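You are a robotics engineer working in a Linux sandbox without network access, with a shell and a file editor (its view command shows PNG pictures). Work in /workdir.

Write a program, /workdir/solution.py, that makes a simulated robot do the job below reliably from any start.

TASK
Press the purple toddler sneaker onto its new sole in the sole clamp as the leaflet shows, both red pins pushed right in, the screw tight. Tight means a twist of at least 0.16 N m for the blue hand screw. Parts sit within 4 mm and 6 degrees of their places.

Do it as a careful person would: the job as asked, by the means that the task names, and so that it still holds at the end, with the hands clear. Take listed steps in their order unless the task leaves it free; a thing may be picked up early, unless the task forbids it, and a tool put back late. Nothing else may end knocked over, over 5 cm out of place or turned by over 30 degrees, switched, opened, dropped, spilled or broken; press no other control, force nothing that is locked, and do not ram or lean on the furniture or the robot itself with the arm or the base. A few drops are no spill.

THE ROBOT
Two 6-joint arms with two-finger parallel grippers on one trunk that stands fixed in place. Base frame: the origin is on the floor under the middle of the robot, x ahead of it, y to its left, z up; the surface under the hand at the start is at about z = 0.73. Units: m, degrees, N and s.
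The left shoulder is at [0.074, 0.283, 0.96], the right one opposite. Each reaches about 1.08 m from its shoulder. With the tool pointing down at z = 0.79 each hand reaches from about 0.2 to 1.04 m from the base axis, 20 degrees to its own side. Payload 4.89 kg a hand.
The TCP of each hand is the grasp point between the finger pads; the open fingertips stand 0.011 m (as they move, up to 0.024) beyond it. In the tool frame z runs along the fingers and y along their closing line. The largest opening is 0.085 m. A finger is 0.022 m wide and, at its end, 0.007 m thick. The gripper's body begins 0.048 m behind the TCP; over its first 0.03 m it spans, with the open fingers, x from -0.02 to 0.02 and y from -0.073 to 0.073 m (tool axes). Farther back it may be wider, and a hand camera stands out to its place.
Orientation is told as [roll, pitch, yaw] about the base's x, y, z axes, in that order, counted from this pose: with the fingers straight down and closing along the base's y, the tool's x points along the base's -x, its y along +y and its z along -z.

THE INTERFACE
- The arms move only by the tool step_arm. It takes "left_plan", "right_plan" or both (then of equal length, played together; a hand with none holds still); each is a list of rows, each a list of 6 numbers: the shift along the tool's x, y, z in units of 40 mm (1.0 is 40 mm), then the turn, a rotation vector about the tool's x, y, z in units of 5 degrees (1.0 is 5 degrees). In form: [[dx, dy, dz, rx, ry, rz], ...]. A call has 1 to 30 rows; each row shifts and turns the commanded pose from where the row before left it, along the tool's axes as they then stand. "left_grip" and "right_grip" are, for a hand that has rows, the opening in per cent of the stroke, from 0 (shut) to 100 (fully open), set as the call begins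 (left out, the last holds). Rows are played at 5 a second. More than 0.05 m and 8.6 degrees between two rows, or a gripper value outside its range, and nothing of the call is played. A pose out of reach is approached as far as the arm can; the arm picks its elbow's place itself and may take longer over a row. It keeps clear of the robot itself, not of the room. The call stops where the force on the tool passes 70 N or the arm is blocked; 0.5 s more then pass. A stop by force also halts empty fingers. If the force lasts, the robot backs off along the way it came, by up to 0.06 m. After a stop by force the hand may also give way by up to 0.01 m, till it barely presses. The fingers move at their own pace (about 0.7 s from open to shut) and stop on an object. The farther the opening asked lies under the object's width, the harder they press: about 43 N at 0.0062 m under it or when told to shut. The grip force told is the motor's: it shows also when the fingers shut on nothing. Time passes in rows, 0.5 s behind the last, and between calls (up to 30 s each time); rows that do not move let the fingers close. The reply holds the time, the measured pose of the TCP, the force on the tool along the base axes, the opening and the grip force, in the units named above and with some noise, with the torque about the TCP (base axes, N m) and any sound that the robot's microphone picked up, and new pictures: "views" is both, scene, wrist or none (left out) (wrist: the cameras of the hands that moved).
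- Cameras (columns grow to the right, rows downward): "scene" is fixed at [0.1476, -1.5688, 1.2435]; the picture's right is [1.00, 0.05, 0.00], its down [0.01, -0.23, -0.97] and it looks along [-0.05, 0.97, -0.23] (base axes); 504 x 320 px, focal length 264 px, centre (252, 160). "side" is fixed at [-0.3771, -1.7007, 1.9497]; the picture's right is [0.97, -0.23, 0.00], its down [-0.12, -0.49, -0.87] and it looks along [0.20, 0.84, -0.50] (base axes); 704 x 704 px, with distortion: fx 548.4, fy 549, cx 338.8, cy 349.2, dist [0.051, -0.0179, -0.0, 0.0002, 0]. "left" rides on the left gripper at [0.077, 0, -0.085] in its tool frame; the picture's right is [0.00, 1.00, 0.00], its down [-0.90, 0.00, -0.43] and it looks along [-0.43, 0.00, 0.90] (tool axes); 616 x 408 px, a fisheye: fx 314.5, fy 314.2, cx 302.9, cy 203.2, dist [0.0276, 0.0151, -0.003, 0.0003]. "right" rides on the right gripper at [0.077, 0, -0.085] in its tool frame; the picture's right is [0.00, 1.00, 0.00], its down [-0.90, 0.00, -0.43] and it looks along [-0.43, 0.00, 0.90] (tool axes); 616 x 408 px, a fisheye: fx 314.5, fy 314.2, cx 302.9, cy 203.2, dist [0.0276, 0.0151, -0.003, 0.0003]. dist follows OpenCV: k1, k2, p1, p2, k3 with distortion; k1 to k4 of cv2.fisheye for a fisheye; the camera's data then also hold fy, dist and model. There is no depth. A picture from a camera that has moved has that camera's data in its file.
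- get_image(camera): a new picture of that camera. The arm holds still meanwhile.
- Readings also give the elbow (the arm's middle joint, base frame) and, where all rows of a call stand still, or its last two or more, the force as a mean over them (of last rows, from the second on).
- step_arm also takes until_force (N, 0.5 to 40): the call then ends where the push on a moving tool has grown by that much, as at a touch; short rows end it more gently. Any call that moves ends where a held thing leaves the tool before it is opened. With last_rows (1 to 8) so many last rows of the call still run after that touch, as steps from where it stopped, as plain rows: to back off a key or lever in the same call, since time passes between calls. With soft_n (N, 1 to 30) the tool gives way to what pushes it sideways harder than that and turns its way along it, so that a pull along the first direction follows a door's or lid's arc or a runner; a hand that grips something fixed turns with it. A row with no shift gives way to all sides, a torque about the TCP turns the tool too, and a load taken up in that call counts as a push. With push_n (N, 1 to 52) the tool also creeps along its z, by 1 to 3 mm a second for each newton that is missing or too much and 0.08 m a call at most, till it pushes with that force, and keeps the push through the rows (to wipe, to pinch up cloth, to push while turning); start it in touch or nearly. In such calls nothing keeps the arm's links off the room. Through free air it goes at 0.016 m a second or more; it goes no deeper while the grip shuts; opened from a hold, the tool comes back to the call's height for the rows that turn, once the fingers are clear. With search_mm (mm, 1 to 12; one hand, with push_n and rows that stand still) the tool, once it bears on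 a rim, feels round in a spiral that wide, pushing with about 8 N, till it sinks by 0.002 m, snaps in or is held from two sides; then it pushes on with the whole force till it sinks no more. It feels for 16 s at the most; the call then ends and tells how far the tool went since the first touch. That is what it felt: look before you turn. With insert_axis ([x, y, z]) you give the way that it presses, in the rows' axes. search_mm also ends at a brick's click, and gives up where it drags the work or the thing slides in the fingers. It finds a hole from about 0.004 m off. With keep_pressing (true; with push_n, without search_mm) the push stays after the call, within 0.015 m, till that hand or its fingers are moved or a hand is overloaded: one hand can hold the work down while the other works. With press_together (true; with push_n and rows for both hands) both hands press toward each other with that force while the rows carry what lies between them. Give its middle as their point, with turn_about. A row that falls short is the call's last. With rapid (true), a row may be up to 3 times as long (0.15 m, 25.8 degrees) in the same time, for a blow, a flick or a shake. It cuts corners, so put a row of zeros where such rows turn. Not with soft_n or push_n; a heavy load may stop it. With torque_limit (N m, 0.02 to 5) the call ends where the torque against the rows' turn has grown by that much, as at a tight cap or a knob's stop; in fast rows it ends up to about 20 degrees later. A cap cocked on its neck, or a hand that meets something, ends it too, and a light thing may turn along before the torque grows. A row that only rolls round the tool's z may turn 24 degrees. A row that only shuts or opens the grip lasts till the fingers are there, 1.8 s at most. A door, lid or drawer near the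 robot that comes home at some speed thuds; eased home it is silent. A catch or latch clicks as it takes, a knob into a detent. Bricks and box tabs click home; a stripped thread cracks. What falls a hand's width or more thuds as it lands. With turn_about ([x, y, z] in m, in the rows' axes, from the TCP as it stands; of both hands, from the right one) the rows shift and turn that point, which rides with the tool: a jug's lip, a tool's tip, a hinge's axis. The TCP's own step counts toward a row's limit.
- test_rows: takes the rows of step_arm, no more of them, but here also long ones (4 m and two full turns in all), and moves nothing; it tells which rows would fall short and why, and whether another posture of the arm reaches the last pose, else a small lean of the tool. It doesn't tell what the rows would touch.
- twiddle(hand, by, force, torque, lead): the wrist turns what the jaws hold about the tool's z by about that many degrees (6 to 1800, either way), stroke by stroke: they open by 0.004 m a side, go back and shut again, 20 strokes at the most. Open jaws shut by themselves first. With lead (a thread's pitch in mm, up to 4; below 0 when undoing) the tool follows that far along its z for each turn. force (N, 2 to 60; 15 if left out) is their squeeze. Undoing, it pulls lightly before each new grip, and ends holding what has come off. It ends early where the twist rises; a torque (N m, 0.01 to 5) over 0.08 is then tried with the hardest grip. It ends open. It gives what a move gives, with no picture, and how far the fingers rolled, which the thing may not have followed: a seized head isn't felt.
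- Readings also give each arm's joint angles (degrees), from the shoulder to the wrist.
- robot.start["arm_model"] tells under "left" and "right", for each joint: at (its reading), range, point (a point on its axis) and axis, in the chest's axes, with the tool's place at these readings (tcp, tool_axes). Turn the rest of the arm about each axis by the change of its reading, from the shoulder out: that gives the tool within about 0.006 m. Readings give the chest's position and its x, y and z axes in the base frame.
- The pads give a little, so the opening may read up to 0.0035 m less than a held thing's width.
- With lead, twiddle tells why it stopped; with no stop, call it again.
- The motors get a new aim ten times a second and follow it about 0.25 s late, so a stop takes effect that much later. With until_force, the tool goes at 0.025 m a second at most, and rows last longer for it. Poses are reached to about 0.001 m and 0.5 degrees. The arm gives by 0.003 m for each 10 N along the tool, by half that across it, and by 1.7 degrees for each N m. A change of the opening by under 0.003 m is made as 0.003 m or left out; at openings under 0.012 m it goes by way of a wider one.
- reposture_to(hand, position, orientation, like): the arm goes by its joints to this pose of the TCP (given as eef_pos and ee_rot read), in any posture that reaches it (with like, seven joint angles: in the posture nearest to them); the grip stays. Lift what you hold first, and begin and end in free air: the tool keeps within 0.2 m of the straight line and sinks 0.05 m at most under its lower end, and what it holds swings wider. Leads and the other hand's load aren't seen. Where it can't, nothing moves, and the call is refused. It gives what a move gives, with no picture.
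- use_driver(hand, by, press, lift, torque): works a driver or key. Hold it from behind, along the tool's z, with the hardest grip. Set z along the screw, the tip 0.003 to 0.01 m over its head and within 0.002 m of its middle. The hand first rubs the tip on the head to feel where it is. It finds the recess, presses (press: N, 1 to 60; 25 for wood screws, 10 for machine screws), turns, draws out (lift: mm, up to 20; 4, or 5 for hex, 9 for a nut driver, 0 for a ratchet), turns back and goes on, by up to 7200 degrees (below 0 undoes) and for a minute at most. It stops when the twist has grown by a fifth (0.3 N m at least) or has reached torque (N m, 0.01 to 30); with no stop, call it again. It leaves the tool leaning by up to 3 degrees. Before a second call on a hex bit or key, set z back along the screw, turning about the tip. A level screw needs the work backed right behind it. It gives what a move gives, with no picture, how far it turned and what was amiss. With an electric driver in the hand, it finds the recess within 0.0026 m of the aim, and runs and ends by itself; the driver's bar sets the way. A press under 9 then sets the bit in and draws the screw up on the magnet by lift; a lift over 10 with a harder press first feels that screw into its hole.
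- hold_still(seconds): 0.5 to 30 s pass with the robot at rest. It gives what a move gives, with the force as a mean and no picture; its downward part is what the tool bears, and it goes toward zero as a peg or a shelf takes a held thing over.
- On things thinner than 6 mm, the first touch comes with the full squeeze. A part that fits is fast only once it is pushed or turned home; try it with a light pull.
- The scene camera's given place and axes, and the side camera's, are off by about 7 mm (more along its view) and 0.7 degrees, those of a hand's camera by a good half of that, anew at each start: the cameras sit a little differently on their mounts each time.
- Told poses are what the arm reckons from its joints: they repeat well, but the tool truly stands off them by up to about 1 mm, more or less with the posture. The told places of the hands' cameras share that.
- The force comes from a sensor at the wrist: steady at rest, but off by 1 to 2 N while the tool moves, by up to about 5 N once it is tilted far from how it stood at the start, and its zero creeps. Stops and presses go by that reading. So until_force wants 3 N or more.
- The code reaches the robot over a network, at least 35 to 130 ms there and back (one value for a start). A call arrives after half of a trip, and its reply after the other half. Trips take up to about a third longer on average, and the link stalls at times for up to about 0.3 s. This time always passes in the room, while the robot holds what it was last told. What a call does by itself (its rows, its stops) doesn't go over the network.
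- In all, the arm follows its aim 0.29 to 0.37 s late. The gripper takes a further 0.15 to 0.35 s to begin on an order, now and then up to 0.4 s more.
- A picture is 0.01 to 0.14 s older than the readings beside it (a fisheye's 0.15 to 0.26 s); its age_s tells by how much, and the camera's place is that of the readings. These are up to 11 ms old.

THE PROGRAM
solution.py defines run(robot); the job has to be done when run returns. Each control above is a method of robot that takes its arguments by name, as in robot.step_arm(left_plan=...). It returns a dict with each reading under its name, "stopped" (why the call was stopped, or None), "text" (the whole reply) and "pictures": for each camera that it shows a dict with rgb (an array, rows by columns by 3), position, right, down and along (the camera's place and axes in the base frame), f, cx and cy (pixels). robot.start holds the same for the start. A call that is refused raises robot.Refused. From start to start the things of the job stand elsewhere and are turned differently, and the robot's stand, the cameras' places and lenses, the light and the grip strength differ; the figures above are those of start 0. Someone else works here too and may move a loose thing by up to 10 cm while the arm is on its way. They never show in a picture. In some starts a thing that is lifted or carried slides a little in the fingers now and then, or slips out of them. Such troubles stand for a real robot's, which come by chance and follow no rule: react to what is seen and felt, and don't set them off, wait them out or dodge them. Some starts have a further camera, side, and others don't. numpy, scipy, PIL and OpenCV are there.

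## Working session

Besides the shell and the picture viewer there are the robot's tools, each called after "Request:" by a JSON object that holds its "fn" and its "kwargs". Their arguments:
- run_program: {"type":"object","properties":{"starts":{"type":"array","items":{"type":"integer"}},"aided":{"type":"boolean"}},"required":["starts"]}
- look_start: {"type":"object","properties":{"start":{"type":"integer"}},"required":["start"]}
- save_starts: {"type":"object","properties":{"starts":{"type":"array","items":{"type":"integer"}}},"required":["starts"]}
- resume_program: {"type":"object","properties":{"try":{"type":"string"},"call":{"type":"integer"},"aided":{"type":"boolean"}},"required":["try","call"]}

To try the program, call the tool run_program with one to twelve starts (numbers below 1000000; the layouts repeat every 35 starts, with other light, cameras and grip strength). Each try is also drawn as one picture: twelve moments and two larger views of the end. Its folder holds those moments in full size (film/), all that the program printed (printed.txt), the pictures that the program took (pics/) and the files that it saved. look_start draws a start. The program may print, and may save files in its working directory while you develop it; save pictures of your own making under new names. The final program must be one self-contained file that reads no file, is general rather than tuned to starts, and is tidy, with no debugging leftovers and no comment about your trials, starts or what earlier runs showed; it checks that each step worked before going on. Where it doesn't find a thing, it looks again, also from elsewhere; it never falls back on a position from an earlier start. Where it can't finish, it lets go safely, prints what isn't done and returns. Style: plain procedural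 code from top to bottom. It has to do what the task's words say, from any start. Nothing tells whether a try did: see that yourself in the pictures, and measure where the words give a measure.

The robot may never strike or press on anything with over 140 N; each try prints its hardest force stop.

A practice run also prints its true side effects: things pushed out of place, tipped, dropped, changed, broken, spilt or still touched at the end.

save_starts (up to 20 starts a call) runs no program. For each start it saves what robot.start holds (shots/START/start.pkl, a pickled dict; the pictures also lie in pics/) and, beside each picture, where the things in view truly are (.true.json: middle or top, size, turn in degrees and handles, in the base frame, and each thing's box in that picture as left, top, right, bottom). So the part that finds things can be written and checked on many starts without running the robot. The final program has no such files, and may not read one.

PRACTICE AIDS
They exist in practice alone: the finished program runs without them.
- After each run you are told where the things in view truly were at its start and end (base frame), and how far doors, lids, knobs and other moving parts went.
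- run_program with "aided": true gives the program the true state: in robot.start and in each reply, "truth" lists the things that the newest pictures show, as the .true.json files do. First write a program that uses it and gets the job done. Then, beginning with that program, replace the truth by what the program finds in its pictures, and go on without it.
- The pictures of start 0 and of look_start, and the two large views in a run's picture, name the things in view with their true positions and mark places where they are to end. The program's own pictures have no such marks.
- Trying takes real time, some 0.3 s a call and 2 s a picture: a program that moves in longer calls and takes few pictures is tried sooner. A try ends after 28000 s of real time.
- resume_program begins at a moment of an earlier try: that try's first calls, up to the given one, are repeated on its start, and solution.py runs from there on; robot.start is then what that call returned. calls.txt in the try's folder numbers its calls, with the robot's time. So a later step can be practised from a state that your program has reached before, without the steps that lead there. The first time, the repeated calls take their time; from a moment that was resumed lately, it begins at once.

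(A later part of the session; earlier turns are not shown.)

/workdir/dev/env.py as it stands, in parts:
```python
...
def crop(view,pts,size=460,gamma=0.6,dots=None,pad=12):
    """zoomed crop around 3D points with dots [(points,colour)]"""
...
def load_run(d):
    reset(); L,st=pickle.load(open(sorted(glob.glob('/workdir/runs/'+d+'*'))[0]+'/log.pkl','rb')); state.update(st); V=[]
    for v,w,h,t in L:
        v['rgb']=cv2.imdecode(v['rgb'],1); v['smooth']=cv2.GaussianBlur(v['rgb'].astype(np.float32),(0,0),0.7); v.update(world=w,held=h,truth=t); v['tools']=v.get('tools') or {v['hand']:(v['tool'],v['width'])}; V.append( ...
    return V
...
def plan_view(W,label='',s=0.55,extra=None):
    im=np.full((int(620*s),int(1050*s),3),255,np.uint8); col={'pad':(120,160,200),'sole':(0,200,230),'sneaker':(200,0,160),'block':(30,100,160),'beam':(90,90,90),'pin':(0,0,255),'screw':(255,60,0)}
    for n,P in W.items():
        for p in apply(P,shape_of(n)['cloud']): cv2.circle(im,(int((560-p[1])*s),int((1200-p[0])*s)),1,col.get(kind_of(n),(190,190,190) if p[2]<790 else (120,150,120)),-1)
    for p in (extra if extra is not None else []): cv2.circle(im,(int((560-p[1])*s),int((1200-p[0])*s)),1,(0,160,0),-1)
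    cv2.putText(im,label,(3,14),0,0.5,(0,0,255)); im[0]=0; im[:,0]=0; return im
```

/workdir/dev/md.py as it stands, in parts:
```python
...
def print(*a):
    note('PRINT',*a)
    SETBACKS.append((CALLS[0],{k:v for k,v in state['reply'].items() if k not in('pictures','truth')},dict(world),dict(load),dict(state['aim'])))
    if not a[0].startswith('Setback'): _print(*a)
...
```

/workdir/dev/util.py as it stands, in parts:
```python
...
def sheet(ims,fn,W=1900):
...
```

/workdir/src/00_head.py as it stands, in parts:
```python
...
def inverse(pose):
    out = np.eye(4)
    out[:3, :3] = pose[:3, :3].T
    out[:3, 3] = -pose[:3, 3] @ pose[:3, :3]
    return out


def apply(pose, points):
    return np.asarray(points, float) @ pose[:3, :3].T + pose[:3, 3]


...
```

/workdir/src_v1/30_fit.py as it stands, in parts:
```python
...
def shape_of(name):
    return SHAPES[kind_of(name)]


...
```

```bash
cd /workdir && for d in runs/02[0-8]_* runs/031_*; do [ -f $d/notes.txt ] && sed -n '/SNAP screw/,$p' $d/notes.txt | awk -v d=${d:5} '/plan screw/{c=$7; dir=$5} /  shut/{if(c>4||$5<$4-3)printf "%s %s %s w%s o%s | ", d,substr(dir,1,1),c,$4,$5}'; done; echo; cat > /tmp/a.py <<'E'
exec(open('/workdir/dev/env.py').read())
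V=load_run('031_start76')
for i in (92,98):
    v=V[i]; print((inverse(v['world']['screw'])@v['tools']['right'][0]).round(2))
sheet([crop(V[i],apply(V[i]['world']['screw'],shape_of('screw')['cloud']),500,pad=60) for i in (91,92,93,98,99)]+[plan_view(V[92]['world'])],'/workdir/v/a.png',1600)
E
python /tmp/a.py
```

```text
020_start0 T 12.00 w56 o56.00 | 020_start19 T 12.00 w14 o15.20 | 020_start23 T 12.00 w14 o15.10 | 020_start29 T 12.00 w14 o15.10 | 020_start33 T 12.00 w14 o15.20 | 020_start6 T 21.50 w14 o15.60 | 022_start1 T 12.00 w14 o14.90 | 022_start13 T 12.00 w56 o56.00 | 022_start18 T 12.00 w56 o57.00 | 022_start24 T 12.00 w56 o56.00 | 022_start5 T 12.00 w14 o15.20 | 022_start6 F 12.00 w56 o49.20 | 022_start6 T 12.00 w56 o55.90 | 024_start20 T 12.00 w14 o15.30 | 024_start21 T 12.00 w56 o56.10 | 025_start27 T 7.82 w14 o15.10 | 025_start27 F 12.56 w56 o57.50 | 025_start27 F 12.18 w56 o57.50 | 026_start17 T 13.96 w14 o15.60 | 026_start32 T 8.99 w14 o14.80 | 026_start34 T 6.59 w56 o57.60 | 026_start38 T 7.02 w56 o57.60 | 026_start39 T 9.96 w14 o15.10 | 026_start42 T 5.93 w56 o56.80 | 026_start43 T 9.98 w14 o15.20 | 026_start44 T 7.21 w14 o14.80 | 026_start46 T 8.62 w14 o14.90 | 027_start50 T 11.52 w14 o15.20 | 028_start2 T 6.78 w56 o56.80 | 028_start57 T 14.73 w14 o14.80 | 028_start58 T 13.96 w14 o15.20 | 028_start60 T 8.43 w14 o15.00 | 028_start61 T 14.46 w14 o14.80 | 028_start62 T 7.82 w14 o14.80 | 028_start63 T 7.47 w14 o14.70 | 028_start64 T 7.21 w14 o14.80 | 028_start66 T 7.82 w14 o15.20 | 028_start67 T 8.99 w14 o14.90 | 031_start58 T 14.00 w14 o15.20 | 031_start62 T 7.82 w14 o15.20 | 031_start68 T 7.21 w14 o15.20 | 031_start69 T 6.61 w56 o57.50 | 031_start71 T 7.21 w14 o15.20 | 031_start72 T 7.40 w56 o57.50 | 031_start73 T 7.21 w14 o15.30 | 031_start74 T 9.94 w14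 o15.20 | 031_start75 T 7.21 w14 o15.10 | 031_start76 F 14.22 w56 o28.90 | 031_start76 F 13.11 w11 o11.60 | 031_start77 T 5.89 w56 o57.20 | 031_start77 T 7.21 w14 o15.20 | 
[[  0.77  -0.    -0.64  15.98]
 [  0.22   0.94   0.26  -4.42]
 [  0.6   -0.35   0.72 -13.25]
 [  0.     0.     0.     1.  ]]
[[ -0.76   0.    -0.64  13.78]
 [ -0.    -1.    -0.    -0.19]
 [ -0.64  -0.     0.76 -48.43]
 [  0.     0.     0.     1.  ]]
```

View /workdir/v/a.png

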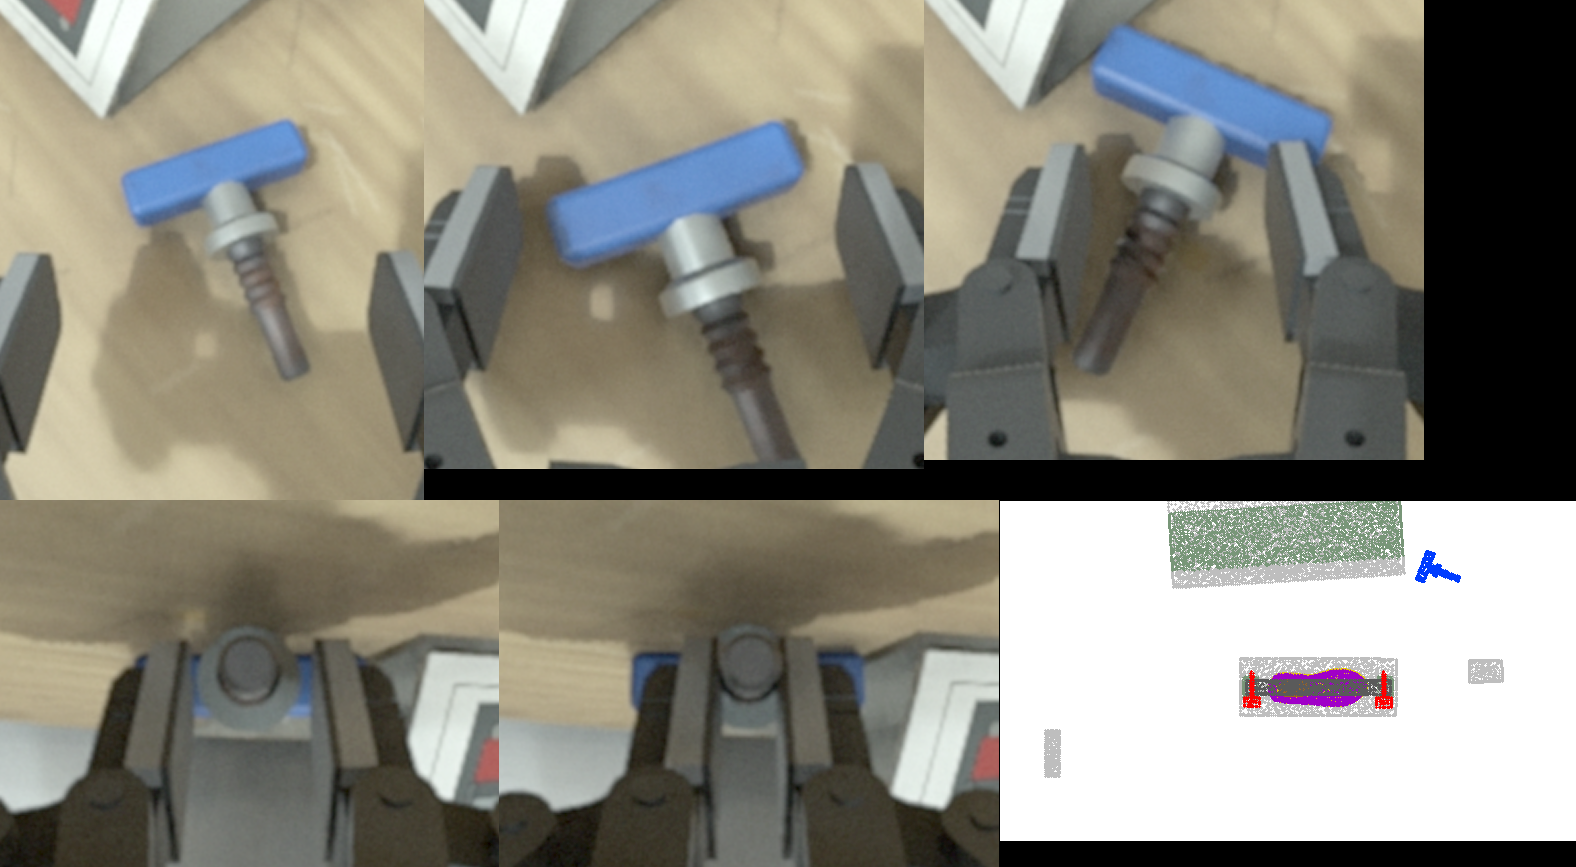

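```bash
cd /workdir && ls && cat build.sh final.sh && wc -l src/*.py && cat src/00_head.py src/05_shapes.py
```

```text
__pycache__
build.sh
dev
final.sh
finds
k.sh
mont.py
n.sh
pics
runs
s.sh
shots
solution.py
src
src_v1
start0
v
cat /workdir/src/*.py /workdir/dev/tools.py /workdir/dev/${1:-m}.py > /workdir/solution.py
cat /workdir/src/*.py | grep -vE '^\s*(note|snap)\(' > /workdir/solution.py
python -m py_compile /workdir/solution.py && grep -nE '\b(note|snap|diff|tru)\(' /workdir/solution.py | grep -v np.diff; wc /workdir/solution.py
   93 src/00_head.py
  139 src/05_shapes.py
  112 src/10_arm.py
   90 src/20_camera.py
  168 src/30_fit.py
  195 src/40_search.py
  353 src/50_plan.py
  380 src/60_moves.py
  203 src/70_job.py
 1733 total
"""Presses the sneaker onto its sole: pad, sole, sneaker, block, beam, two pins, hand screw.

Lengths are in millimetres and angles in degrees; a pose is a 4 x 4 matrix in the base frame.
"""
import itertools

import cv2
import numpy as np
from scipy.interpolate import CubicSpline
from scipy.optimize import least_squares
from scipy.spatial import cKDTree
from scipy.spatial.transform import Rotation

HANDS = ("left", "right")
SIDE = {"left": 1.0, "right": -1.0}
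OPEN = 85.0
GAPS = (12.0, 6.0)  # how much wider than a thing the fingers open: as a rule, and where room is short

state = {}  # the robot, its newest readings, the calibration and the bench's height
world = {}  # the pose of each thing as it was last seen
load = {}  # the thing that is held: its name, the hand, its pose in the tool's frame and how it is gripped


class Setback(Exception):
    """A step did not work; it may be tried again after a new look."""


class Failure(Exception):
    """A step did not work though it was tried again and again."""


# ---------------------------------------------------------------- poses

def shift(x=0.0, y=0.0, z=0.0):
    pose = np.eye(4)
    pose[:3, 3] = x, y, z
    return pose


def turn(x=0.0, y=0.0, z=0.0):
    pose = np.eye(4)
    pose[:3, :3] = cv2.Rodrigues(np.radians([float(x), float(y), float(z)]))[0]
    return pose


def inverse(pose):
    out = np.eye(4)
    out[:3, :3] = pose[:3, :3].T
    out[:3, 3] = -pose[:3, 3] @ pose[:3, :3]
    return out


def apply(pose, points):
    return np.asarray(points, float) @ pose[:3, :3].T + pose[:3, 3]


def rotvec(pose):
    return Rotation.from_matrix(pose[:3, :3]).as_rotvec(degrees=True)


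def length(vectors):
    return np.linalg.norm(vectors, axis=-1)


def unit(vectors):
    return vectors / (length(vectors)[..., None] + 1e-12)


def best_of(options):
    return max(options, key=lambda option: option[0])


def nudged(pose, move, spin=(0, 0, 0)):
    """The pose shifted along the base's axes and turned about them at its own origin."""
    out = turn(*spin) @ pose
    out[:3, 3] = pose[:3, 3] + move
    return out


def apart(a, b):
    """Distance and angle between two poses."""
    return length(a[:3, 3] - b[:3, 3]), length(rotvec(inverse(a) @ b))


def between(a, b, share):
    return nudged(a, share * (b[:3, 3] - a[:3, 3]), share * rotvec(b @ inverse(a)))


def pointing_down(x, y, z, yaw=0.0, lean=0.0):
    """A tool pose whose fingers point down, then lean away from the robot."""
    return shift(x, y, z) @ turn(y=-lean) @ turn(z=yaw) @ turn(y=180)


# ---------------------------------------------------------------- the shapes of things

def loft(rings, colour="grey", hollow=False):
    """A closed body through rings of points: its triangles, and points along its edges and on its skin.

    A hollow body is a mark on another one: it has edges but hides nothing.
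    """
    rings = np.array(rings, float)
    grid = np.concatenate([0 * rings[:1] + rings[0].mean(0), rings, 0 * rings[:1] + rings[-1].mean(0)])
    a, b, c, d = grid[:-1], np.roll(grid, -1, 1)[:-1], np.roll(grid, -1, 1)[1:], grid[1:]
    area = np.cross(c - a, d - b) / 2
    normal = unit(area) * np.sign((area * a).sum())
    start, end, one, other = (np.concatenate([around, along]).reshape(-1, 3) for around, along in (
        (a[1:], a[1:-1]), (b[1:], d[1:-1]), (normal[:-1], np.roll(normal, 1, 1)[1:-1]), (normal[1:], normal[1:-1])))
    gone = np.r_[0, np.cumsum(length(end - start))]
    share, edge = np.modf(np.interp(np.arange(0.7, gone[-1] - 0.1, 1.5), gone, np.arange(len(gone))))
    edge = edge.astype(int)
    covered = np.cumsum(length(area))
    face = np.searchsorted(covered, np.arange(0, 0 if hollow else covered[-1], max(12, covered[-1] / 6000)))
    s, t = np.random.default_rng(0).random((2, len(face), 1))
    a, b, c, d, normal = (part.reshape(-1, 3) for part in (a, b, c, d, normal))
    triangles = np.concatenate([np.stack([a, b, c], 1), np.stack([a, c, d], 1)])
    solid = (length(np.cross(triangles[:, 1] - triangles[:, 0], triangles[:, 2] - triangles[:, 0])) > 0.01) & (not hollow)
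    return {"triangles": triangles[solid], "edge": start[edge] + share[:, None] * (end - start)[edge],
            "along": unit(end - start)[edge], "sides": np.stack([one, other], 1)[edge],
            "skin": (1 - t) * (a[face] + s * (b - a)[face]) + t * (d[face] + s * (c - d)[face]),
            "normal": normal[face], "colour": np.array([colour] * len(face), str)}


def prism(outline, low, high, colour="grey", pose=np.eye(4), hollow=False):
    return loft([apply(pose, [(x, y, z) for x, y in outline]) for z in (low, high)], colour, hollow)


def box(x, y, z, colour="grey"):
    return prism([(x[0], y[0]), (x[1], y[0]), (x[1], y[1]), (x[0], y[1])], *z, colour)


def circle(radius, x=0.0, y=0.0, count=16):
    angles = np.linspace(0, 2 * np.pi, count, endpoint=False)
    return np.c_[x + radius * np.cos(angles), y + radius * np.sin(angles)]


def turned(profile, colour="grey", pose=np.eye(4)):
    return loft([apply(pose, [(x, y, z) for x, y in circle(radius, count=12)]) for z, radius in profile], colour)


def mark(outline, z, pose=np.eye(4)):
    return prism(outline, z, z + 0.02, pose=pose, hollow=True)


def joined(*bodies):
    shape = {key: np.concatenate([body[key] for body in bodies]) for key in bodies[0]}
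    points = np.concatenate([shape["edge"], shape["skin"]])
    shape["cloud"] = points[np.unique(np.round(points / 4), axis=0, return_index=True)[1]]
    return shape


def loop(corners, count):
    """Points of the smooth closed curve through these corners, and the way it runs at each."""
    corners = np.array(corners + corners[:1])
    curve = CubicSpline(np.r_[0, np.cumsum(length(np.diff(corners, axis=0)))], corners, bc_type="periodic")
    steps = np.linspace(0, curve.x[-1], count, endpoint=False)
    return curve(steps), unit(curve(steps, 1))


def footprint(inset=0.0):
    """The outline that pad and sole share, toe along x."""
    points, along = loop(FOOTPRINT, 72)
    return points + inset * along[:, ::-1] * [1, -1]


def sole_body():
    body = prism(footprint(), 0.3, 9.8, "yellow")
    body["colour"][body["normal"][:, 2] < -0.9] = "grey"
    return body


def sneaker_body():
    rings = []
    for x, middle, half, arch, top in SNEAKER:
        side = [(half * np.cos(angle), arch * np.sin(angle)) for angle in np.linspace(0, np.arcsin(min(top / arch, 0.99)), 7)]
        rings.append([(x, middle + y, z) for y, z in side] + [(x, middle - y, z) for y, z in side[::-1]])
    body = loft(rings, "purple")
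    body["colour"][(body["skin"][:, 0] < -5) & (body["normal"][:, 2] > 0.5)] = "grey"
    body["colour"][(cKDTree(footprint()).query(body["skin"][:, :2])[0] > 7) & (body["normal"][:, 2] < -0.9)] = "pale"
    return body


def sneaker_collar():
    points, along = loop(COLLAR, 30)
    out = unit(np.cross(along, (0, 0, 1)))
    rings = points[:, None] + circle(2.2, count=8) @ np.stack([out, np.cross(out, along)], 1)
    return loft([*rings, rings[0]])


def clamp_post(end):
    x = (109.7 * end, 131.1 * end)
    cheek = [(12.6, 124.5), (18, 124.5), (18, 146.2), (19.5, 151.6), (15.8, 153.2), (12.6, 145.4)]
    return [box(x, (-18, 18), (16, 124.5)), box((131.7 * end, 136.1 * end), (-17.7, 17.7), (16, 139.7)),
            *(prism([(y * side, z) for y, z in cheek], *x, pose=turn(z=90) @ turn(x=90)) for side in (-1, 1)),
            *(mark(circle(3.5), 18, shift(120.6 * end, 0, 135.5) @ turn(x=90 * side)) for side in (-1, 1))]


FOOTPRINT = [(-89.2, 0), (-86, 12), (-78, 21), (-66, 25.5), (-50, 25.2), (-30, 23.5), (-12, 22.6), (0, 25), (18, 30.5),
             (40, 33.7), (60, 30.5), (78.6, 20.4), (88.4, 4), (82, -11), (69, -22), (54.4, -29.2), (36, -32.2), (14, -31),
             (-5.6, -28.2), (-25.6, -27), (-48, -25.8), (-65, -25), (-78.3, -21), (-86.2, -11.8)]
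SNEAKER = [(-87.5, 0, 4, 30, 30), (-84, -0.3, 14.5, 57, 50.7), (-78, -0.3, 21, 73, 51.3), (-70, 0, 24.5, 83, 48.5),
           (-60, 0, 25, 92, 43.5), (-45, -1, 25, 94, 40.5), (-30, -2.3, 25, 91, 42.8), (-15, -3.5, 24.7, 76, 49.7),
           (0, -2.6, 26.2, 66, 56.5), (15, -1.5, 30, 52, 50), (30, -0.4, 32, 47, 45.5), (45, 0.2, 32, 37, 35.5),
           (60, 1, 29, 33, 32), (72, 2, 22.7, 30, 30), (80, 2.8, 16.5, 25, 25), (85, 3.8, 9.5, 20, 20),
           (88, 3.6, 2, 12, 12)]
COLLAR = [(-82.9, 1.2, 53.8), (-78.2, 10.8, 52.9), (-62.8, 18.4, 45.8), (-44.2, 19.7, 41.4), (-28, 17.3, 45.3),
          (-10, 11, 52.8), (-0.5, -1.7, 52.8), (-9.2, -16.5, 52), (-28.4, -21.7, 45.7), (-45, -21, 41),
          (-62.8, -18.8, 46.2), (-78.2, -10.8, 53.7)]
SCREW = [(-65.3, 4.5), (-44.5, 4.5), (-44.5, 5.4), (-24.3, 5.4), (-24.3, 11), (-19.3, 11), (-19.3, 7.2), (-7, 7.2)]
PEGS = [(-63, 30), (-63, -29), (37, 38), (37, -37), (-93, 0), (93, 4)]
STADIUM = [(x + 12.6 * np.sign(x), y) for x, y in circle(13.4, count=48)[1::2]]
SHAPES = {
    "clamp": joined(box((-141.7, 141.7), (-51.7, 51.7), (1, 15.4)), *clamp_post(1), *clamp_post(-1),
                    mark(footprint(1.1), 16.7), mark(footprint(-1.5), 16.7),
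                    *(turned([(16, 2.5), (39, 2.5), (44, 1.2)], pose=shift(*peg)) for peg in PEGS)),
    "stand": joined(box((-29.7, 29.7), (-19.7, 19.7), (0, 43.5), "wood"), mark(circle(7.25), 43.5)),
    "leaflet": joined(prism([(-96, 0), (-94, 0), (40, 265), (38, 265)], -210, 210, pose=turn(z=90) @ turn(x=90)),
                      box((-210, 210), (-94, 96), (0, 2))),
    "brush": joined(box((-42, 42), (-13, 13), (11, 21), "wood"), box((-38, 38), (-11, 11), (0, 11))),
    "pad": joined(prism(footprint(0.1), 0.7, 9.9, "tan")),
    "sole": joined(sole_body(), mark(footprint(3.2), 9.8)),
    "sneaker": joined(sneaker_body(), sneaker_collar()),
    "block": joined(prism(STADIUM, 1.2, 68.8, "wood")),
    "beam": joined(box((-131, 131), (-12, 12), (0.4, 21.9)),
                   prism(circle(12.4, count=6), 22, 31, "yellow", shift(-41) @ turn(z=30)), mark(circle(6, -41), 31),
                   *(mark(circle(3.6), 12, shift(120.3 * end, 0, 11) @ turn(x=90 * side))
                     for end in (-1, 1) for side in (-1, 1))),
    "pin": joined(box((-17.7, -0.3), (-13.5, 13.5), (-8.2, 8.2), "red"),
                  turned([(0, 2.9), (42.3, 2.9), (46.8, 1.8)], pose=turn(y=90))),
    "screw": joined(box((-6.7, 6.7), (-27.2, 27.2), (-6.8, 6.8), "blue"), turned(SCREW)),
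}
```

```bash
cd /workdir && cat src/70_job.py
```

```text
# ---------------------------------------------------------------- the job

# Where each part goes, in the clamp's frame (x to the toe, y away from the robot), and from where it comes in.
PIN_PLACES = [shift(x, -18.2, 135) @ turn(z=90) @ turn(x=flip) for x in (-120.5, 120.5) for flip in (0, 180)]
PLACES = {"pad": ([shift(0.7, 0, 16)], (0, 0, 42)),
          "sole": ([shift(z=26)], (0, 0, 32)),
          "sneaker": ([shift(z=37.3)], (0, 0, 22)),
          "block": ([shift(-41.5, 0, 79) @ turn(z=yaw) @ turn(x=flip) @ shift(z=-35)
                     for yaw in (0, 180) for flip in (0, 180)], (0, 0, 62)),
          "beam": ([shift(z=124.5)], (0, 0, 38)),
          "first pin": (PIN_PLACES, (0, -58, 0)),
          "second pin": (PIN_PLACES, (0, -58, 0)),
          "screw": ([shift(-41, 0, 196) @ turn(z=yaw) for yaw in range(0, 360, 30)], (0, 0, 35))}
SCREW_HOME = 180.5  # the height of the handle once the screw is down
PITCH = 4.0
TWIST = 0.26  # N m


def goals_of(name):
    goals = [world["clamp"] @ place for place in PLACES[name][0]]
    return [goal for goal in goals if not is_twin(name, goal)]


def nearest_goal(name):
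    return min(goals_of(name), key=lambda goal: sum(apart(middle(name, goal), middle(name, world[name]))))


def in_place(name):
    """Whether a part sits in the clamp; a pin may still stand out of its hole, and the screw may be loose."""
    if name not in world:
        return False
    off = inverse(middle(name, nearest_goal(name))) @ middle(name, world[name])
    if kind_of(name) == "pin":
        return abs(off[0, 3]) < 30 and length(off[1:3, 3]) < 3 and length(rotvec(off)) < 5
    if name == "screw":
        return length(off[:2, 3]) < 3 and -20 < off[2, 3] < 4 and off[2, 2] > 0.99
    return length(off[:2, 3]) < 3 and abs(off[2, 3]) < 3.5 and length(rotvec(off)) < 4.5


def push_home(name):
    """Pushes a pin that still stands out with the shut fingers."""
    goal, inward = nearest_goal(name), world["clamp"][:3, 1]
    hand = HANDS[int(goal[1, 3] < world["clamp"][1, 3])]
    for _ in range(4):
        gap = (goal[:3, 3] - world[name][:3, 3]) @ inward
        if gap < 1.2:
            return
        end = pointing_down(*goal[:3, 3] - 18 * inward, 0, 30) @ shift(11, 0, -finger_reach(0))
        start = nudged(end, -(gap + 15) * inward)
        park(other_hand(hand))
        travel(hand, start, 0)
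        watch(other_hand(hand), some_points(name, goal))
        slide(hand, end, 2, until_force=38)
        slide(hand, nudged(end, 15 * inward), 0.8, until_force=20)
        note("  pushed", gap, tool_now(hand)[:3, 3] - end[:3, 3], force(hand))
        world[name] = nudged(goal, (tool_now(hand)[:3, 3] - end[:3, 3]) @ inward * inward)
        slide(hand, start, 5)
        inspect(name, goal)
    raise Setback("the %s does not go right in" % name)


def twist(hand):
    return state["reply"][hand + "_ft_torque"][2]


def over_handle(hand, height, lean=0.5):
    """The tool pose across the ends of the screw's handle that leaves the wrist the longest turn."""
    yaw = np.degrees(np.arctan2(world["screw"][1, 0], world["screw"][0, 0]))
    poses = [pointing_down(*world["screw"][:3, 3] + (0, 0, height), yaw + flip, lean) for flip in (0, 180)]
    options = [(SIDE[hand] * joints[5], pose) for pose in poses for joints in [joints_for(hand, pose, bend=6)] if joints is not None]
    if not options:
        raise Setback("the screw is out of reach")
    return best_of(options)[1]


def stroke(hand):
    """Grips the handle and turns it on; gives whether the screw has become tight."""
    play(hand, [], rest=2)
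    zero, start = twist(hand), state["aim"][hand]
    play(hand, [], 40, rest=6)
    if opening(hand) < 50:
        raise Setback("the fingers missed the screw's handle")
    if play(hand, [start @ shift(z=PITCH * angle / 360) @ turn(z=angle) for angle in range(5, 146, 5)], torque_limit=0.14):
        for _ in range(7):
            if twist(hand) - zero < TWIST:
                play(hand, [state["aim"][hand] @ turn(z=3)], rest=1)
                note("    step", twist(hand) - zero)
    tight, angle = twist(hand) - zero >= TWIST, rotvec(inverse(start) @ tool_now(hand))[2]
    note("  stroke", angle, twist(hand) - zero, force(hand))
    play(hand, [], 72, rest=5)
    left = world["screw"][2, 3] - world["clamp"][2, 3] - SCREW_HOME
    world["screw"] = nudged(world["screw"], (0, 0, -min(left, PITCH * angle / 360)), (0, 0, -angle))
    return tight


def tighten():
    """Turns the screw down, stroke by stroke, till it is tight, and sees that it has gone all the way."""
    hand = HANDS[int(world["screw"][1, 3] < 0)]
    park(other_hand(hand))
    grip = over_handle(hand, -4)
    travel(hand, nudged(grip, (0, 0, 50), (0, -10, 0)), 72)
    move(hand, grip, 5)
    watch(other_hand(hand), some_points("screw", world["screw"]))
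    for _ in range(24):
        tight = stroke(hand)
        if tight:
            break
        fly(hand, swing(hand, joints_now(hand), joints_for(hand, over_handle(hand, -4), bend=6), 20))
    move(hand, nudged(state["aim"][hand], (0, 0, 55), (0, -10, 0)), 6)
    inspect("screw", world["screw"])
    if not tight or world["screw"][2, 3] - world["clamp"][2, 3] > SCREW_HOME + 3:
        raise Setback("the screw is not tight")


def fasten(name):
    if name == "screw":
        tighten()
    elif kind_of(name) == "pin":
        push_home(name)


def recover():
    """Gets both hands empty and clear of the things after a setback. The load may hang anyhow by then."""
    if load:
        hand, name = load["hand"], load["name"]
        play(hand, [], rest=4)
        if holding(hand) and not in_place(name) and apart(world[name], load["origin"])[0] > 10:
            try:
                park(other_hand(hand))
                slide(hand, raised(hand, tool_now(hand), 100), 8, until_force=15)
                lay_down(free_spots(name) + [load["origin"]], 130)
            except Setback:
                if load and holding(hand):
                    lower(nudged(tool_now(hand), (0, 0, state["bench"] + 30 - tool_now(hand)[2, 3])))
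    if load:
        let_go()
    for hand in HANDS:
        if room(hand, joints_now(hand), opening(hand), obstacles()) < 3:
            slide(hand, nudged(state["aim"][hand] @ shift(z=-25), (0, 0, 20)), 4, until_force=15)


def in_the_way(name):
    """Whether a part lies over the clamp's cradle."""
    return (abs(apply(inverse(world["clamp"]), some_points(name, world[name]))[:, :2]) < (100, 45)).all(1).any()


def put_in(name, doubt=False):
    """Puts a part in its place, on the one before it.

    If no grip takes it there at once, it is first laid on a free spot, turned over or pushed clear.
    """
    way, before = world["clamp"][:3, :3] @ PLACES[name][1], list(itertools.takewhile(name.__ne__, PLACES))[-1:]
    state["tried"] = []
    for _ in range(18):
        try:
            if doubt or name not in world:
                recover()
                find(name)
            doubt, ready = True, all(map(in_place, before))
            if in_place(name):
                return fasten(name)
            if not ready and not in_the_way(name):
                put_in(before[0], doubt)
                continue
            takes = takes_of(name, world[name])
            direct = ready and best_transfer(name, world[name], takes, goals_of(name), way)
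            plan = direct or best_detour(name, takes, goals_of(name), way) or best_handover(name, takes) or best_removal(name, takes)
            if not plan:
                shove(name)
                continue
            note("plan", name, bool(direct), "meeting" in plan, plan["cost"], plan["gap"], (world[name] @ plan["take"])[:3, 2], (plan["goal"] @ plan["grip"])[:3, 2])
            state["tried"].append(world[name] @ plan["take"])
            pick(name, plan)
            if "meeting" in plan:
                hand_over(plan["meeting"], plan["second"])
            if direct:
                insert(plan["goal"], way)
                doubt = not in_place(name)
            else:
                lay_down([plan["goal"]] + free_spots(name))
        except Setback as setback:
            print("Setback:", setback)
    raise Failure("the %s could not be put in its place" % name)


def run(robot):
    state.update({"robot": robot, "reply": robot.start, "bench": 730.0, "mount": {hand: np.eye(4) for hand in HANDS},
                  "arm": {hand: measure_arm(robot.start, hand) for hand in HANDS}, "chance": np.random.default_rng(0)})
    state["aim"] = {hand: tool_now(hand) for hand in HANDS}
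    try:
        learn_the_bench()
        for name in PLACES:
            snap(name)
            put_in(name)
        print("Done: the sneaker is pressed onto its sole, both pins are in and the screw is tight.")
    except (Setback, Failure) as setback:
        print("Not done:", setback)
    try:
        recover()
        for hand in HANDS:
            park(hand)
    except Setback as setback:
        print("The hands are not clear:", setback)
```

```bash
cd /workdir && cat src/50_plan.py
```

```text
# ---------------------------------------------------------------- planning

# Where each thing may be gripped: a frame whose y is the closing line, the width there, how far the
# fingertips may pass the frame's origin, and what speaks against that grip.
FLAT_GRIPS = [(shift(x, y, 5) @ turn(z=yaw), width, 4, cost) for x, y, yaw, width, cost in (
    (-24, -1.6, -2, 52, 0), (-36, -1, -2, 52, 1), (-52, 0, -1, 52, 3), (-70, 0, 0, 51, 5), (38, 0.7, 0, 66.5, 3), (52, 0.9, 0, 66, 5))]
GRIPS = {"pad": [(frame, width, 2.5, cost) for frame, width, _, cost in FLAT_GRIPS],
         "sole": FLAT_GRIPS,
         "sneaker": [(shift(-17, -2.2, 20) @ turn(z=-2), 56, 14, 0), (shift(-32, -1.2, 20) @ turn(z=-2), 56, 14, 2),
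                     (shift(36, 0, 10), 64, 8, 3), (shift(-17, -2.2, 30) @ turn(z=-2), 54, 10, 4), (shift(-62, 0, 30), 52, 10, 8),
                     *((shift(x, 0, height / 2) @ turn(x=90), height, 12, 4) for x, height in ((52, 38), (-44, 45)))],
         "block": [*((shift(z=z), 27, 10, 0) for z in (10, 60)), *((shift(z=z) @ turn(z=90), 52, 12, 3) for z in (15, 28, 42, 55)),
                   *((shift(x, 0, 35) @ turn(x=90), 70, 10, 5) for x in (-10, 10))],
         "beam": [*((shift(x, 0, 11) @ turn(x=roll), 24 - roll / 45, 9, abs(x) / 15 + roll / 30) for x in (-3, 15, 35, 60, -75) for roll in (0, 90)),
                  (shift(-41, 0, 28) @ turn(z=90), 22, 3.5, 8)],
         "pin": [(shift(-15), 28, 8, 0), (shift(-9), 28, 8, 1), (shift(-15) @ turn(x=90), 18, 10, 2),
                 *((shift(-9, y, z) @ turn(z=90), 18, 5, 4) for y in (-8, 8) for z in (-8, 8))],
         "screw": [*((turn(x=angle), 56, 8, abs(angle) / 4) for angle in (0, -20, 20)), (shift(z=-38), 11, 8, 8),
                   *((shift(y=y) @ turn(x=90), 14, 8, 3) for y in (-27, -24, 24, 27))]}
# The turns after which a thing looks the same with another side up.
FLIPS = {"pin": [turn(x=180)], "screw": [turn(z=180)], "block": [shift(z=70) @ turn(x=180)]}
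SOFT = ("pad", "sole", "sneaker")
SKEWS = [(yaw, 0) for yaw in (0, 5, -5, 9, -9)] + [(0, roll) for roll in (8, -8, 16, -16)]
SAG = 9.0  # how far a load is taken to hang lower than it was seen
LEVERS = np.array([17, 17, 13, 8, 7, 3])  # how far a degree of each joint moves the hand at most
CORNERS = np.array(list(itertools.product((0, 1), repeat=3)))


def obstacles(*but, more=((0, 0, 0),)):
    return cKDTree(np.concatenate([more] + [apply(pose, shape_of(name)["cloud"])
                                            for name, pose in world.items() if name not in but]))


def arm_balls(hand, joints):
    """The tool's pose, and the middles and radii of balls that hold the arm from the elbow on."""
    tool, arm = links_at(hand, joints)
    middles = [np.linspace(a, b, 6) for a, b in zip(arm, [*arm[1:], apply(tool, (0, 0, -140))])]
    return tool, np.concatenate(middles), np.linspace(75, 45, 24)


def arm_cloud(hand, margin=0.0, joints=None, width=None):
    """Points all round an arm and its hand, by default as they stand."""
    tool, middles, radii = arm_balls(hand, joints_now(hand) if joints is None else joints)
    ways, boxes = np.array(list(itertools.product(np.linspace(-1, 1, 5), repeat=3))), hand_boxes(width or opening(hand))
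    on_arm = middles[:, None] + (radii[:, None, None] + margin) * unit(ways[(ways % 1 == 0).all(1)])
    on_hand = apply(tool, boxes.mean(1)[:, None] + (np.diff(boxes, axis=1) / 2 + margin) * ways)
    return np.concatenate([*on_arm, *on_hand])


def room(hand, joints, width, things, carried=None):
    """How far the arm, the hand and what it carries (points in the tool's frame) stay off the bench and the things."""
    if joints is None:
        return -1.0
    (tool, middles, radii), boxes = arm_balls(hand, joints), hand_boxes(width)
    near = apply(inverse(tool), things.data)
    near = near[(near[:, 2] < 50) & (abs(near[:, 1]) < 100) & (abs(near[:, 0] - 20) < 105)]
    gaps = length(np.maximum(0, np.maximum(boxes[:, :1] - near, near - boxes[:, 1:])))
    heights = apply(tool, np.delete(boxes, (0, 3), 0)[:, CORNERS, (0, 1, 2)])[..., 2] - state["bench"]
    arm_gaps = np.minimum(things.query(middles, distance_upper_bound=100)[0], middles[:, 2] - state["bench"]) - radii
    least = min(gaps.min(initial=25), heights.min(), arm_gaps.min())
    if carried is not None:
        points = apply(tool, carried) - (0, 0, SAG)
        least = min(least, things.query(points, distance_upper_bound=25)[0].min(), points[:, 2].min() - state["bench"])
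    return least


def effort(hand, way):
    """What speaks against a way for a load: its length, the more so where it is high or near the bench's edge."""
    joints = np.concatenate([np.linspace(a, b, 5) for a, b in zip(way, way[1:])])
    points = apply(inverse(world["clamp"]), [links_at(hand, angles)[0][:3, 3] for angles in joints])
    risk = 1 + (points[:, 2] / 80) ** 2 + np.maximum(0, abs(points[:, 1] + 110) - 60) / 30
    return (length(np.diff(points, axis=0)) + length(np.diff(joints, axis=0))) @ (risk[1:] + risk[:-1]) + 100 * len(way)


def route(hand, start, goal, width, things, carried):
    """Joint angles to swing through from start to goal without touching anything, or None."""
    def clear(a, b):
        share, sweep = 0.0, abs(b - a) @ LEVERS + 1
        while share < 1:
            gap = room(hand, a + share * (b - a), width, things, carried)
            if gap < min(15, *(least + 0.1 * abs(a + share * (b - a) - end) @ LEVERS for end, least in ends)):
                return False
            share += max(gap, 5) / sweep
        return True

    def jolted(joints, size, rise):
        tool = links_at(hand, joints)[0]
        step = chance.random() * chance.normal((np.clip(730 - tool[0, 3], -70, 20), 0, rise, 0, 0, 0), size * np.repeat([70, 8], 3))
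        return joints_for(hand, nudged(tool, step[:3], step[3:]), bend=8)

    def shortened(way):
        if len(way) < 3:
            return way
        last = next((i for i in range(len(way) - 1, 1, -1) if clear(way[0], way[i])), 1)
        return way[:1] + shortened(way[last:])

    def improved(way):
        for _ in range(0 if carried is None else 400):
            first = chance.integers(len(way) - 1)
            last = min(first + chance.choice([1, 2, 2, 2, 3]), len(way) - 1)
            joints = jolted(chance.dirichlet(np.ones(last - first + 1)) @ way[first:last + 1], chance.random(), 0)
            if joints is not None and effort(hand, [way[first], joints, way[last]]) < effort(hand, way[first:last + 1]) - 20:
                if room(hand, joints, width, things, carried) > 15 and clear(joints, way[last]) and clear(joints, way[first]):
                    way = way[:first + 1] + [joints] + way[last:]
        return way

    chance, trees = state["chance"], ([[start]], [[goal]])
    ends = [(end, min(0.7 * gap, gap - 2)) for end in (start, goal) for gap in [room(hand, end, width, things, carried)]]
    if clear(start, goal):
        return improved([start, goal])
    for attempt in range(3000):
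        growing, other = trees[attempt % 2], trees[1 - attempt % 2]
        way = growing[int(len(growing) * chance.random() ** 2)]
        joints = jolted(way[-1], min(1, 0.3 + attempt / 60), 90)
        if joints is not None and clear(way[-1], joints):
            growing.append(way + [joints])
            for rest in other[:1] + other[1:][-2:]:
                if clear(joints, rest[-1]):
                    return improved(shortened((growing[-1] + rest[::-1])[::1 - 2 * (attempt % 2)]))
    return None


def raised(hand, pose, height):
    """A tool pose that much higher, and drawn back as far as the arm's reach demands."""
    poses = [nudged(pose, (-back * height, 0, height)) for back in (0, 0.15, 0.3, 0.6)]
    return next((pose for pose in poses if joints_for(hand, pose, bend=6) is not None), poses[-1])


def way_out(hand, pose, width, things, distance=55):
    """The room on the best straight way by which open fingers leave this pose, and the pose at its end."""
    best = -1.0, None
    for angle in np.radians([0, 25, -25, 50, -50, 80, -80]):
        poses = [pose @ shift(gone * np.sin(angle), 0, -gone * np.cos(angle)) for gone in np.linspace(distance, 8, 5)]
        if joints_for(hand, poses[0]) is not None:
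            gaps = [room(hand, joints_for(hand, step), width, things) for step in poses]
            least = min(min(gaps), gaps[0] / 2)
            if least > best[0] + 1:
                best = least, poses[0]
            if least > 4:
                break
    return best


def grips_on(name, pose, every):
    """The ways to take a thing from the bench, or every so many of them, as tool poses in the thing's frame.

    The fingers may come a little askew ("take"); the thing then lines up as they shut ("grip").
    """
    for (frame, width, depth, cost), lean, flip in itertools.product(GRIPS[kind_of(name)], range(-180, 180, 10 * every), (0, 180)):
        grip = frame @ turn(y=lean) @ turn(z=flip) @ turn(y=180)
        tool = pose @ grip
        if tool[2, 2] > -0.45 or abs(tool[2, 1]) > 0.5:
            continue
        for yaw, roll in SKEWS[::every ** 2]:
            take = nudged(tool, 0, roll * np.cross(tool[:3, 1], (0, 0, 1)) + (0, 0, yaw))
            across, closing, down = abs(take[2, :3])
            ahead = 7 * take[2, 0] * down
            lowest = take[2, 3] - (11 - abs(ahead)) * across - (width / 2 + 10) * closing
            passing = min(depth, (lowest - state["bench"] - 1.5) / down)
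            if passing - width / 2 * np.radians(abs(roll)) > -2:
                back = shift(ahead, 0, passing - finger_reach(width))
                yield {"take": inverse(pose) @ take @ back, "grip": grip @ back, "width": width,
                       "cost": cost + (depth - passing) / 3 + abs(yaw) / 4 + abs(roll) / 3}


def stretch(hand, pose):
    """What speaks against a tool pose for the arm: a lean, and joints near their ends."""
    joints = joints_for(hand, pose, bend=16)
    if joints is None or abs(joints[5]) > 172:
        return np.inf
    return 2 * (1 + pose[2, 2]) + max(0, 32 - joints[2]) / 8 + max(0, abs(joints[5]) - 160) / 10


def crowding(hand, pose, width, things):
    """What speaks against a tool pose for lack of room."""
    gap = room(hand, joints_for(hand, pose), width, things)
    return max(0, 12 / (gap - 1) - 1.8) if gap > 2.5 else np.inf


def repeating(pose):
    """What speaks against a tool pose for being much like those that were tried on this part before."""
    return sum(max(0, 4 - max(apart(pose, tried)) / 6) for tried in state["tried"])


def takes_of(name, pose, every=1):
    """The ways in which either hand has the reach and the room to take a thing at this pose."""
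    others, takes = obstacles(name), []
    for hand, plan in itertools.product(HANDS, grips_on(name, pose, every)):
        cost = plan["cost"] + stretch(hand, pose @ plan["take"]) + max(0, -SIDE[hand] * pose[1, 3]) / 150
        if cost < np.inf:
            cost += repeating(pose @ plan["take"])
            for gap in GAPS:
                crowded = crowding(hand, pose @ plan["take"], plan["width"] + gap, others) + GAPS[0] - gap
                if crowded < np.inf:
                    takes.append({**plan, "cost": cost + crowded, "hand": hand, "gap": gap})
                    break
    return takes


def can_take(name, pose, take, everything):
    """Whether the open fingers get round the thing without touching it."""
    hand, start, width = take["hand"], pose @ take["take"], take["width"] + take["gap"]
    if "free" not in take:
        take["free"] = room(hand, joints_for(hand, start), width, everything) > 1.2 and way_out(hand, start, width, everything)[0] > 1.2
    return take["free"]


def best_transfer(name, pose, takes, goals, way):
    """The best of these takes, with the goal to which it brings the thing in along the way, or None."""
    others, everything, best = obstacles(name), obstacles(name, more=apply(pose, shape_of(name)["cloud"])), None
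    pairs = [(take["cost"] + stretch(take["hand"], goal @ take["grip"]), take, goal) for take in takes for goal in goals]
    for cost, take, goal in sorted(pairs, key=lambda pair: pair[0]):
        hand, end, wide, limit = take["hand"], goal @ take["grip"], take["width"] + GAPS[0], best["cost"] if best else np.inf
        if cost >= limit:
            break
        cost += stretch(hand, nudged(end, way)) / 2 + 2 * (room(hand, joints_for(hand, end), take["width"], others) < 0.5)
        cost += max(crowding(hand, nudged(end, share * way), wide, others) for share in (0, 0.6, 1.3))
        if cost < limit and can_take(name, pose, take, everything) and way_out(hand, end, wide, others)[0] > 1.5:
            best = {**take, "cost": cost, "goal": goal}
    return best


def free_spots(name, rest=None):
    """Poses on the bench in front of the clamp where the thing would lie clear of the others, the roomiest first."""
    others, spots = obstacles(name), []
    for x, y, yaw in itertools.product(range(-300, 301, 50), range(-210, -60, 35), range(0, 360, 45)):
        pose = world["clamp"] @ shift(x, y) @ turn(z=yaw) @ (rests_of(name)[0] if rest is None else rest)
        points = apply(pose, shape_of(name)["cloud"][::4])
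        gap = min(40, others.query(points, distance_upper_bound=40)[0].min())
        if gap > 10 and apply(inverse(world["clamp"]), points)[:, 1].min() > -262:
            spots.append((apart(pose, world[name])[0] / 10 + abs(x) / 20 + abs(y + 130) / 10 - gap, pose))
    sides = [shift(), *FLIPS.get(kind_of(name), [])]
    return [pose @ side for _, pose in sorted(spots, key=lambda spot: spot[0]) for side in sides]


def best_detour(name, takes, goals, way):
    """The best transfer to a free spot from which the thing can be taken again and brought to a goal, or None."""
    plans, spots = [], free_spots(name)[:90]
    for spot in spots:
        upright = [take for take in takes if spot[2, :3] @ take["grip"][:3, 2] < -0.3]
        first = upright and best_transfer(name, world[name], upright, [spot], np.array([0, 0, 30.0]))
        second = first and best_transfer(name, spot, takes_of(name, spot), goals, way)
        if second:
            plans.append({**first, "cost": first["cost"] + second["cost"]})
        if len(plans) == 6:
            break
    return min(plans, key=lambda plan: plan["cost"], default=None)


def best_removal(name, takes):
    """The best transfer that takes a thing out of a corner to a free spot, the same side up, or None."""
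    rest = max(tumbles(name, 0), key=lambda rest: rest[2, :3] @ world[name][2, :3])
    spots = [spot for spot in free_spots(name, rest)[:40] if apart(middle(name, spot), middle(name, world[name]))[0] > 80]
    return best_transfer(name, world[name], takes, spots[:12], np.array([0, 0, 30.0]))


def meeting(name, first, second):
    """A pose in the air at which the second grip can take a thing over from the first, or None."""
    left, right = (plan["grip"] for plan in sorted((first, second), key=lambda plan: plan["hand"]))
    up, side = -unit(left[:3, 2] + right[:3, 2]), unit(right[:3, 2] - left[:3, 2])
    frame = shift(*(left[:3, 3] + right[:3, 3]) / 2)
    frame[:3, :3] = np.c_[np.cross(side, up), side, up]
    others, cloud = obstacles(name), shape_of(name)["cloud"]
    for height, lean in itertools.product((130, 180, 230), (0, 25, 50)):
        pose = shift(*apply(world["clamp"], (0, -150, height))) @ turn(y=-lean) @ inverse(frame)
        joints = {plan["hand"]: joints_for(plan["hand"], pose @ plan["grip"]) for plan in (first, second)}
        if all(room(plan["hand"], joints[plan["hand"]], OPEN, others, apply(inverse(plan["grip"]), cloud)) > 20 for plan in (first, second)):
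            for one, other in ((first, second), (second, first)):
                arm, width = arm_cloud(other["hand"], 8, joints[other["hand"]], other["width"]), one["width"] + GAPS[0]
                things = obstacles(name, more=np.concatenate([arm, apply(pose, cloud)]))
                if room(one["hand"], joints[one["hand"]], width, things) < 2 or way_out(one["hand"], pose @ one["grip"], width, things)[0] < 2:
                    return None
            return pose
    return None


def best_handover(name, takes):
    """The best way to turn a thing right side up: one hand takes it, the other takes it over and lays it down."""
    everything = obstacles()
    firsts = [take for take in sorted(takes, key=lambda take: take["cost"])[::len(takes) // 300 + 1]
              if name in ROLLS and can_take(name, world[name], take, everything)]
    for spot in free_spots(name)[:40:8] if firsts else []:
        seconds = [take for take in takes_of(name, spot) if np.allclose(take["take"], take["grip"])]
        pairs = [(first["cost"] + second["cost"], first, second) for first in firsts for second in seconds
                 if first["hand"] != second["hand"] and abs(first["grip"][:3, 2] @ second["grip"][:3, 2]) < 0.45
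                 and length(first["grip"][:3, 3] - second["grip"][:3, 3]) > 50]
        for _, first, second in sorted(pairs, key=lambda pair: pair[0])[::len(pairs) // 300 + 1]:
            pose = meeting(name, first, second)
            if pose is not None:
                return {**first, "goal": spot, "meeting": pose, "second": second}
    return None


def awkwardness(name, pose):
    """What speaks against a pose for a thing that is to be taken."""
    cloud = apply(pose, shape_of(name)["cloud"][::3])
    astray = np.maximum(0, abs(apply(inverse(world["clamp"]), cloud.mean(0))[:2] - (0, -80)) - (330, 110)).sum()
    return astray / 3 - min(30, np.percentile(obstacles(name).query(cloud)[0], 20)) / 2 - min(25, 5 * len(takes_of(name, pose, 3)))


def contacts(cloud, angle):
    """Where to meet a thing to push it this way, as frames that head along x, with their costs, the best first."""
    frame = shift(*cloud[:, :2].mean(0), max(cloud[:, 2].min(), state["bench"])) @ turn(z=angle)
    local, found = apply(inverse(frame), cloud), []
    for aside, height in itertools.product(range(-120, 121, 10), (2.5, 20, 35)):
        met = local[(abs(local[:, 1] - aside) < 12) & (local[:, 2] > height - 2)]
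        if ((abs(met[:, 1] - aside) < 4) & (met[:, 2] > height + 1.5)).any():
            contact = frame @ shift(met[:, 0].min(), aside, height)
            found.append((abs(aside) / 8 + height / 8 + 3 * repeating(contact), contact))
    return sorted(found, key=lambda contact: contact[0])[:12]


def pushes(contact, everything, others):
    """The pushes for which shut fingers have the reach and the room: how far the thing goes, the hand, its start and its end."""
    def free(pose, things):
        return all(room(hand, joints_for(hand, raised(hand, pose, height)), 0, things) > 2.5 for height in (0, 20, 45))

    farthest = 0
    for roll, lean, hand, yaw in itertools.product((0, 30, -30), range(0, 61, 15), HANDS[::-1 if contact[1, 3] < 0 else 1], (0, 90, 180, 270)):
        tips = nudged(contact @ turn(z=yaw) @ turn(y=180), (0, 0, np.hypot(roll, lean) / 6), (roll, -lean, 0)) @ shift(z=-finger_reach(0))
        starts = (nudged(tips, -back * contact[:3, 0]) for back in (16, 26, 42))
        start = next((start for start in starts if farthest < 210 and free(start, everything)), None)
        for gone in range(0, 211, 30):
            end = nudged(tips, (gone - 10) * contact[:3, 0])
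            if start is None or not free(end, others):
                break
            if gone > farthest:
                farthest = gone
                yield gone, hand, start, end


def best_shove(name):
    """The hand that can push a thing to where it is easier to take, and its poses before and after the push."""
    cloud, others, everything = apply(world[name], shape_of(name)["cloud"]), obstacles(name), obstacles()
    limit, best = awkwardness(name, world[name]) + 12, None
    for angle in range(0, 360, 15):
        ahead, outcomes = turn(z=angle)[:3, 0], {}
        touches = [others.count_neighbors(cKDTree(cloud[::2] + gone * ahead), 3) for gone in range(0, 211, 10)]
        for cost, contact in contacts(cloud, angle):
            for gone, *push in pushes(contact, everything, others):
                if gone not in outcomes:
                    outcomes[gone] = (awkwardness(name, nudged(world[name], gone * ahead)) + gone / 12
                                      + np.sqrt(max(touches[:gone // 10 + 1]) - touches[0]))
                if cost + outcomes[gone] < limit:
                    limit, best = cost + outcomes[gone], (contact, push)
            if outcomes:
                break
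    if best is None:
        raise Setback("neither hand can get at the %s" % name)
    state["tried"].append(best[0])
    return best[1]
```

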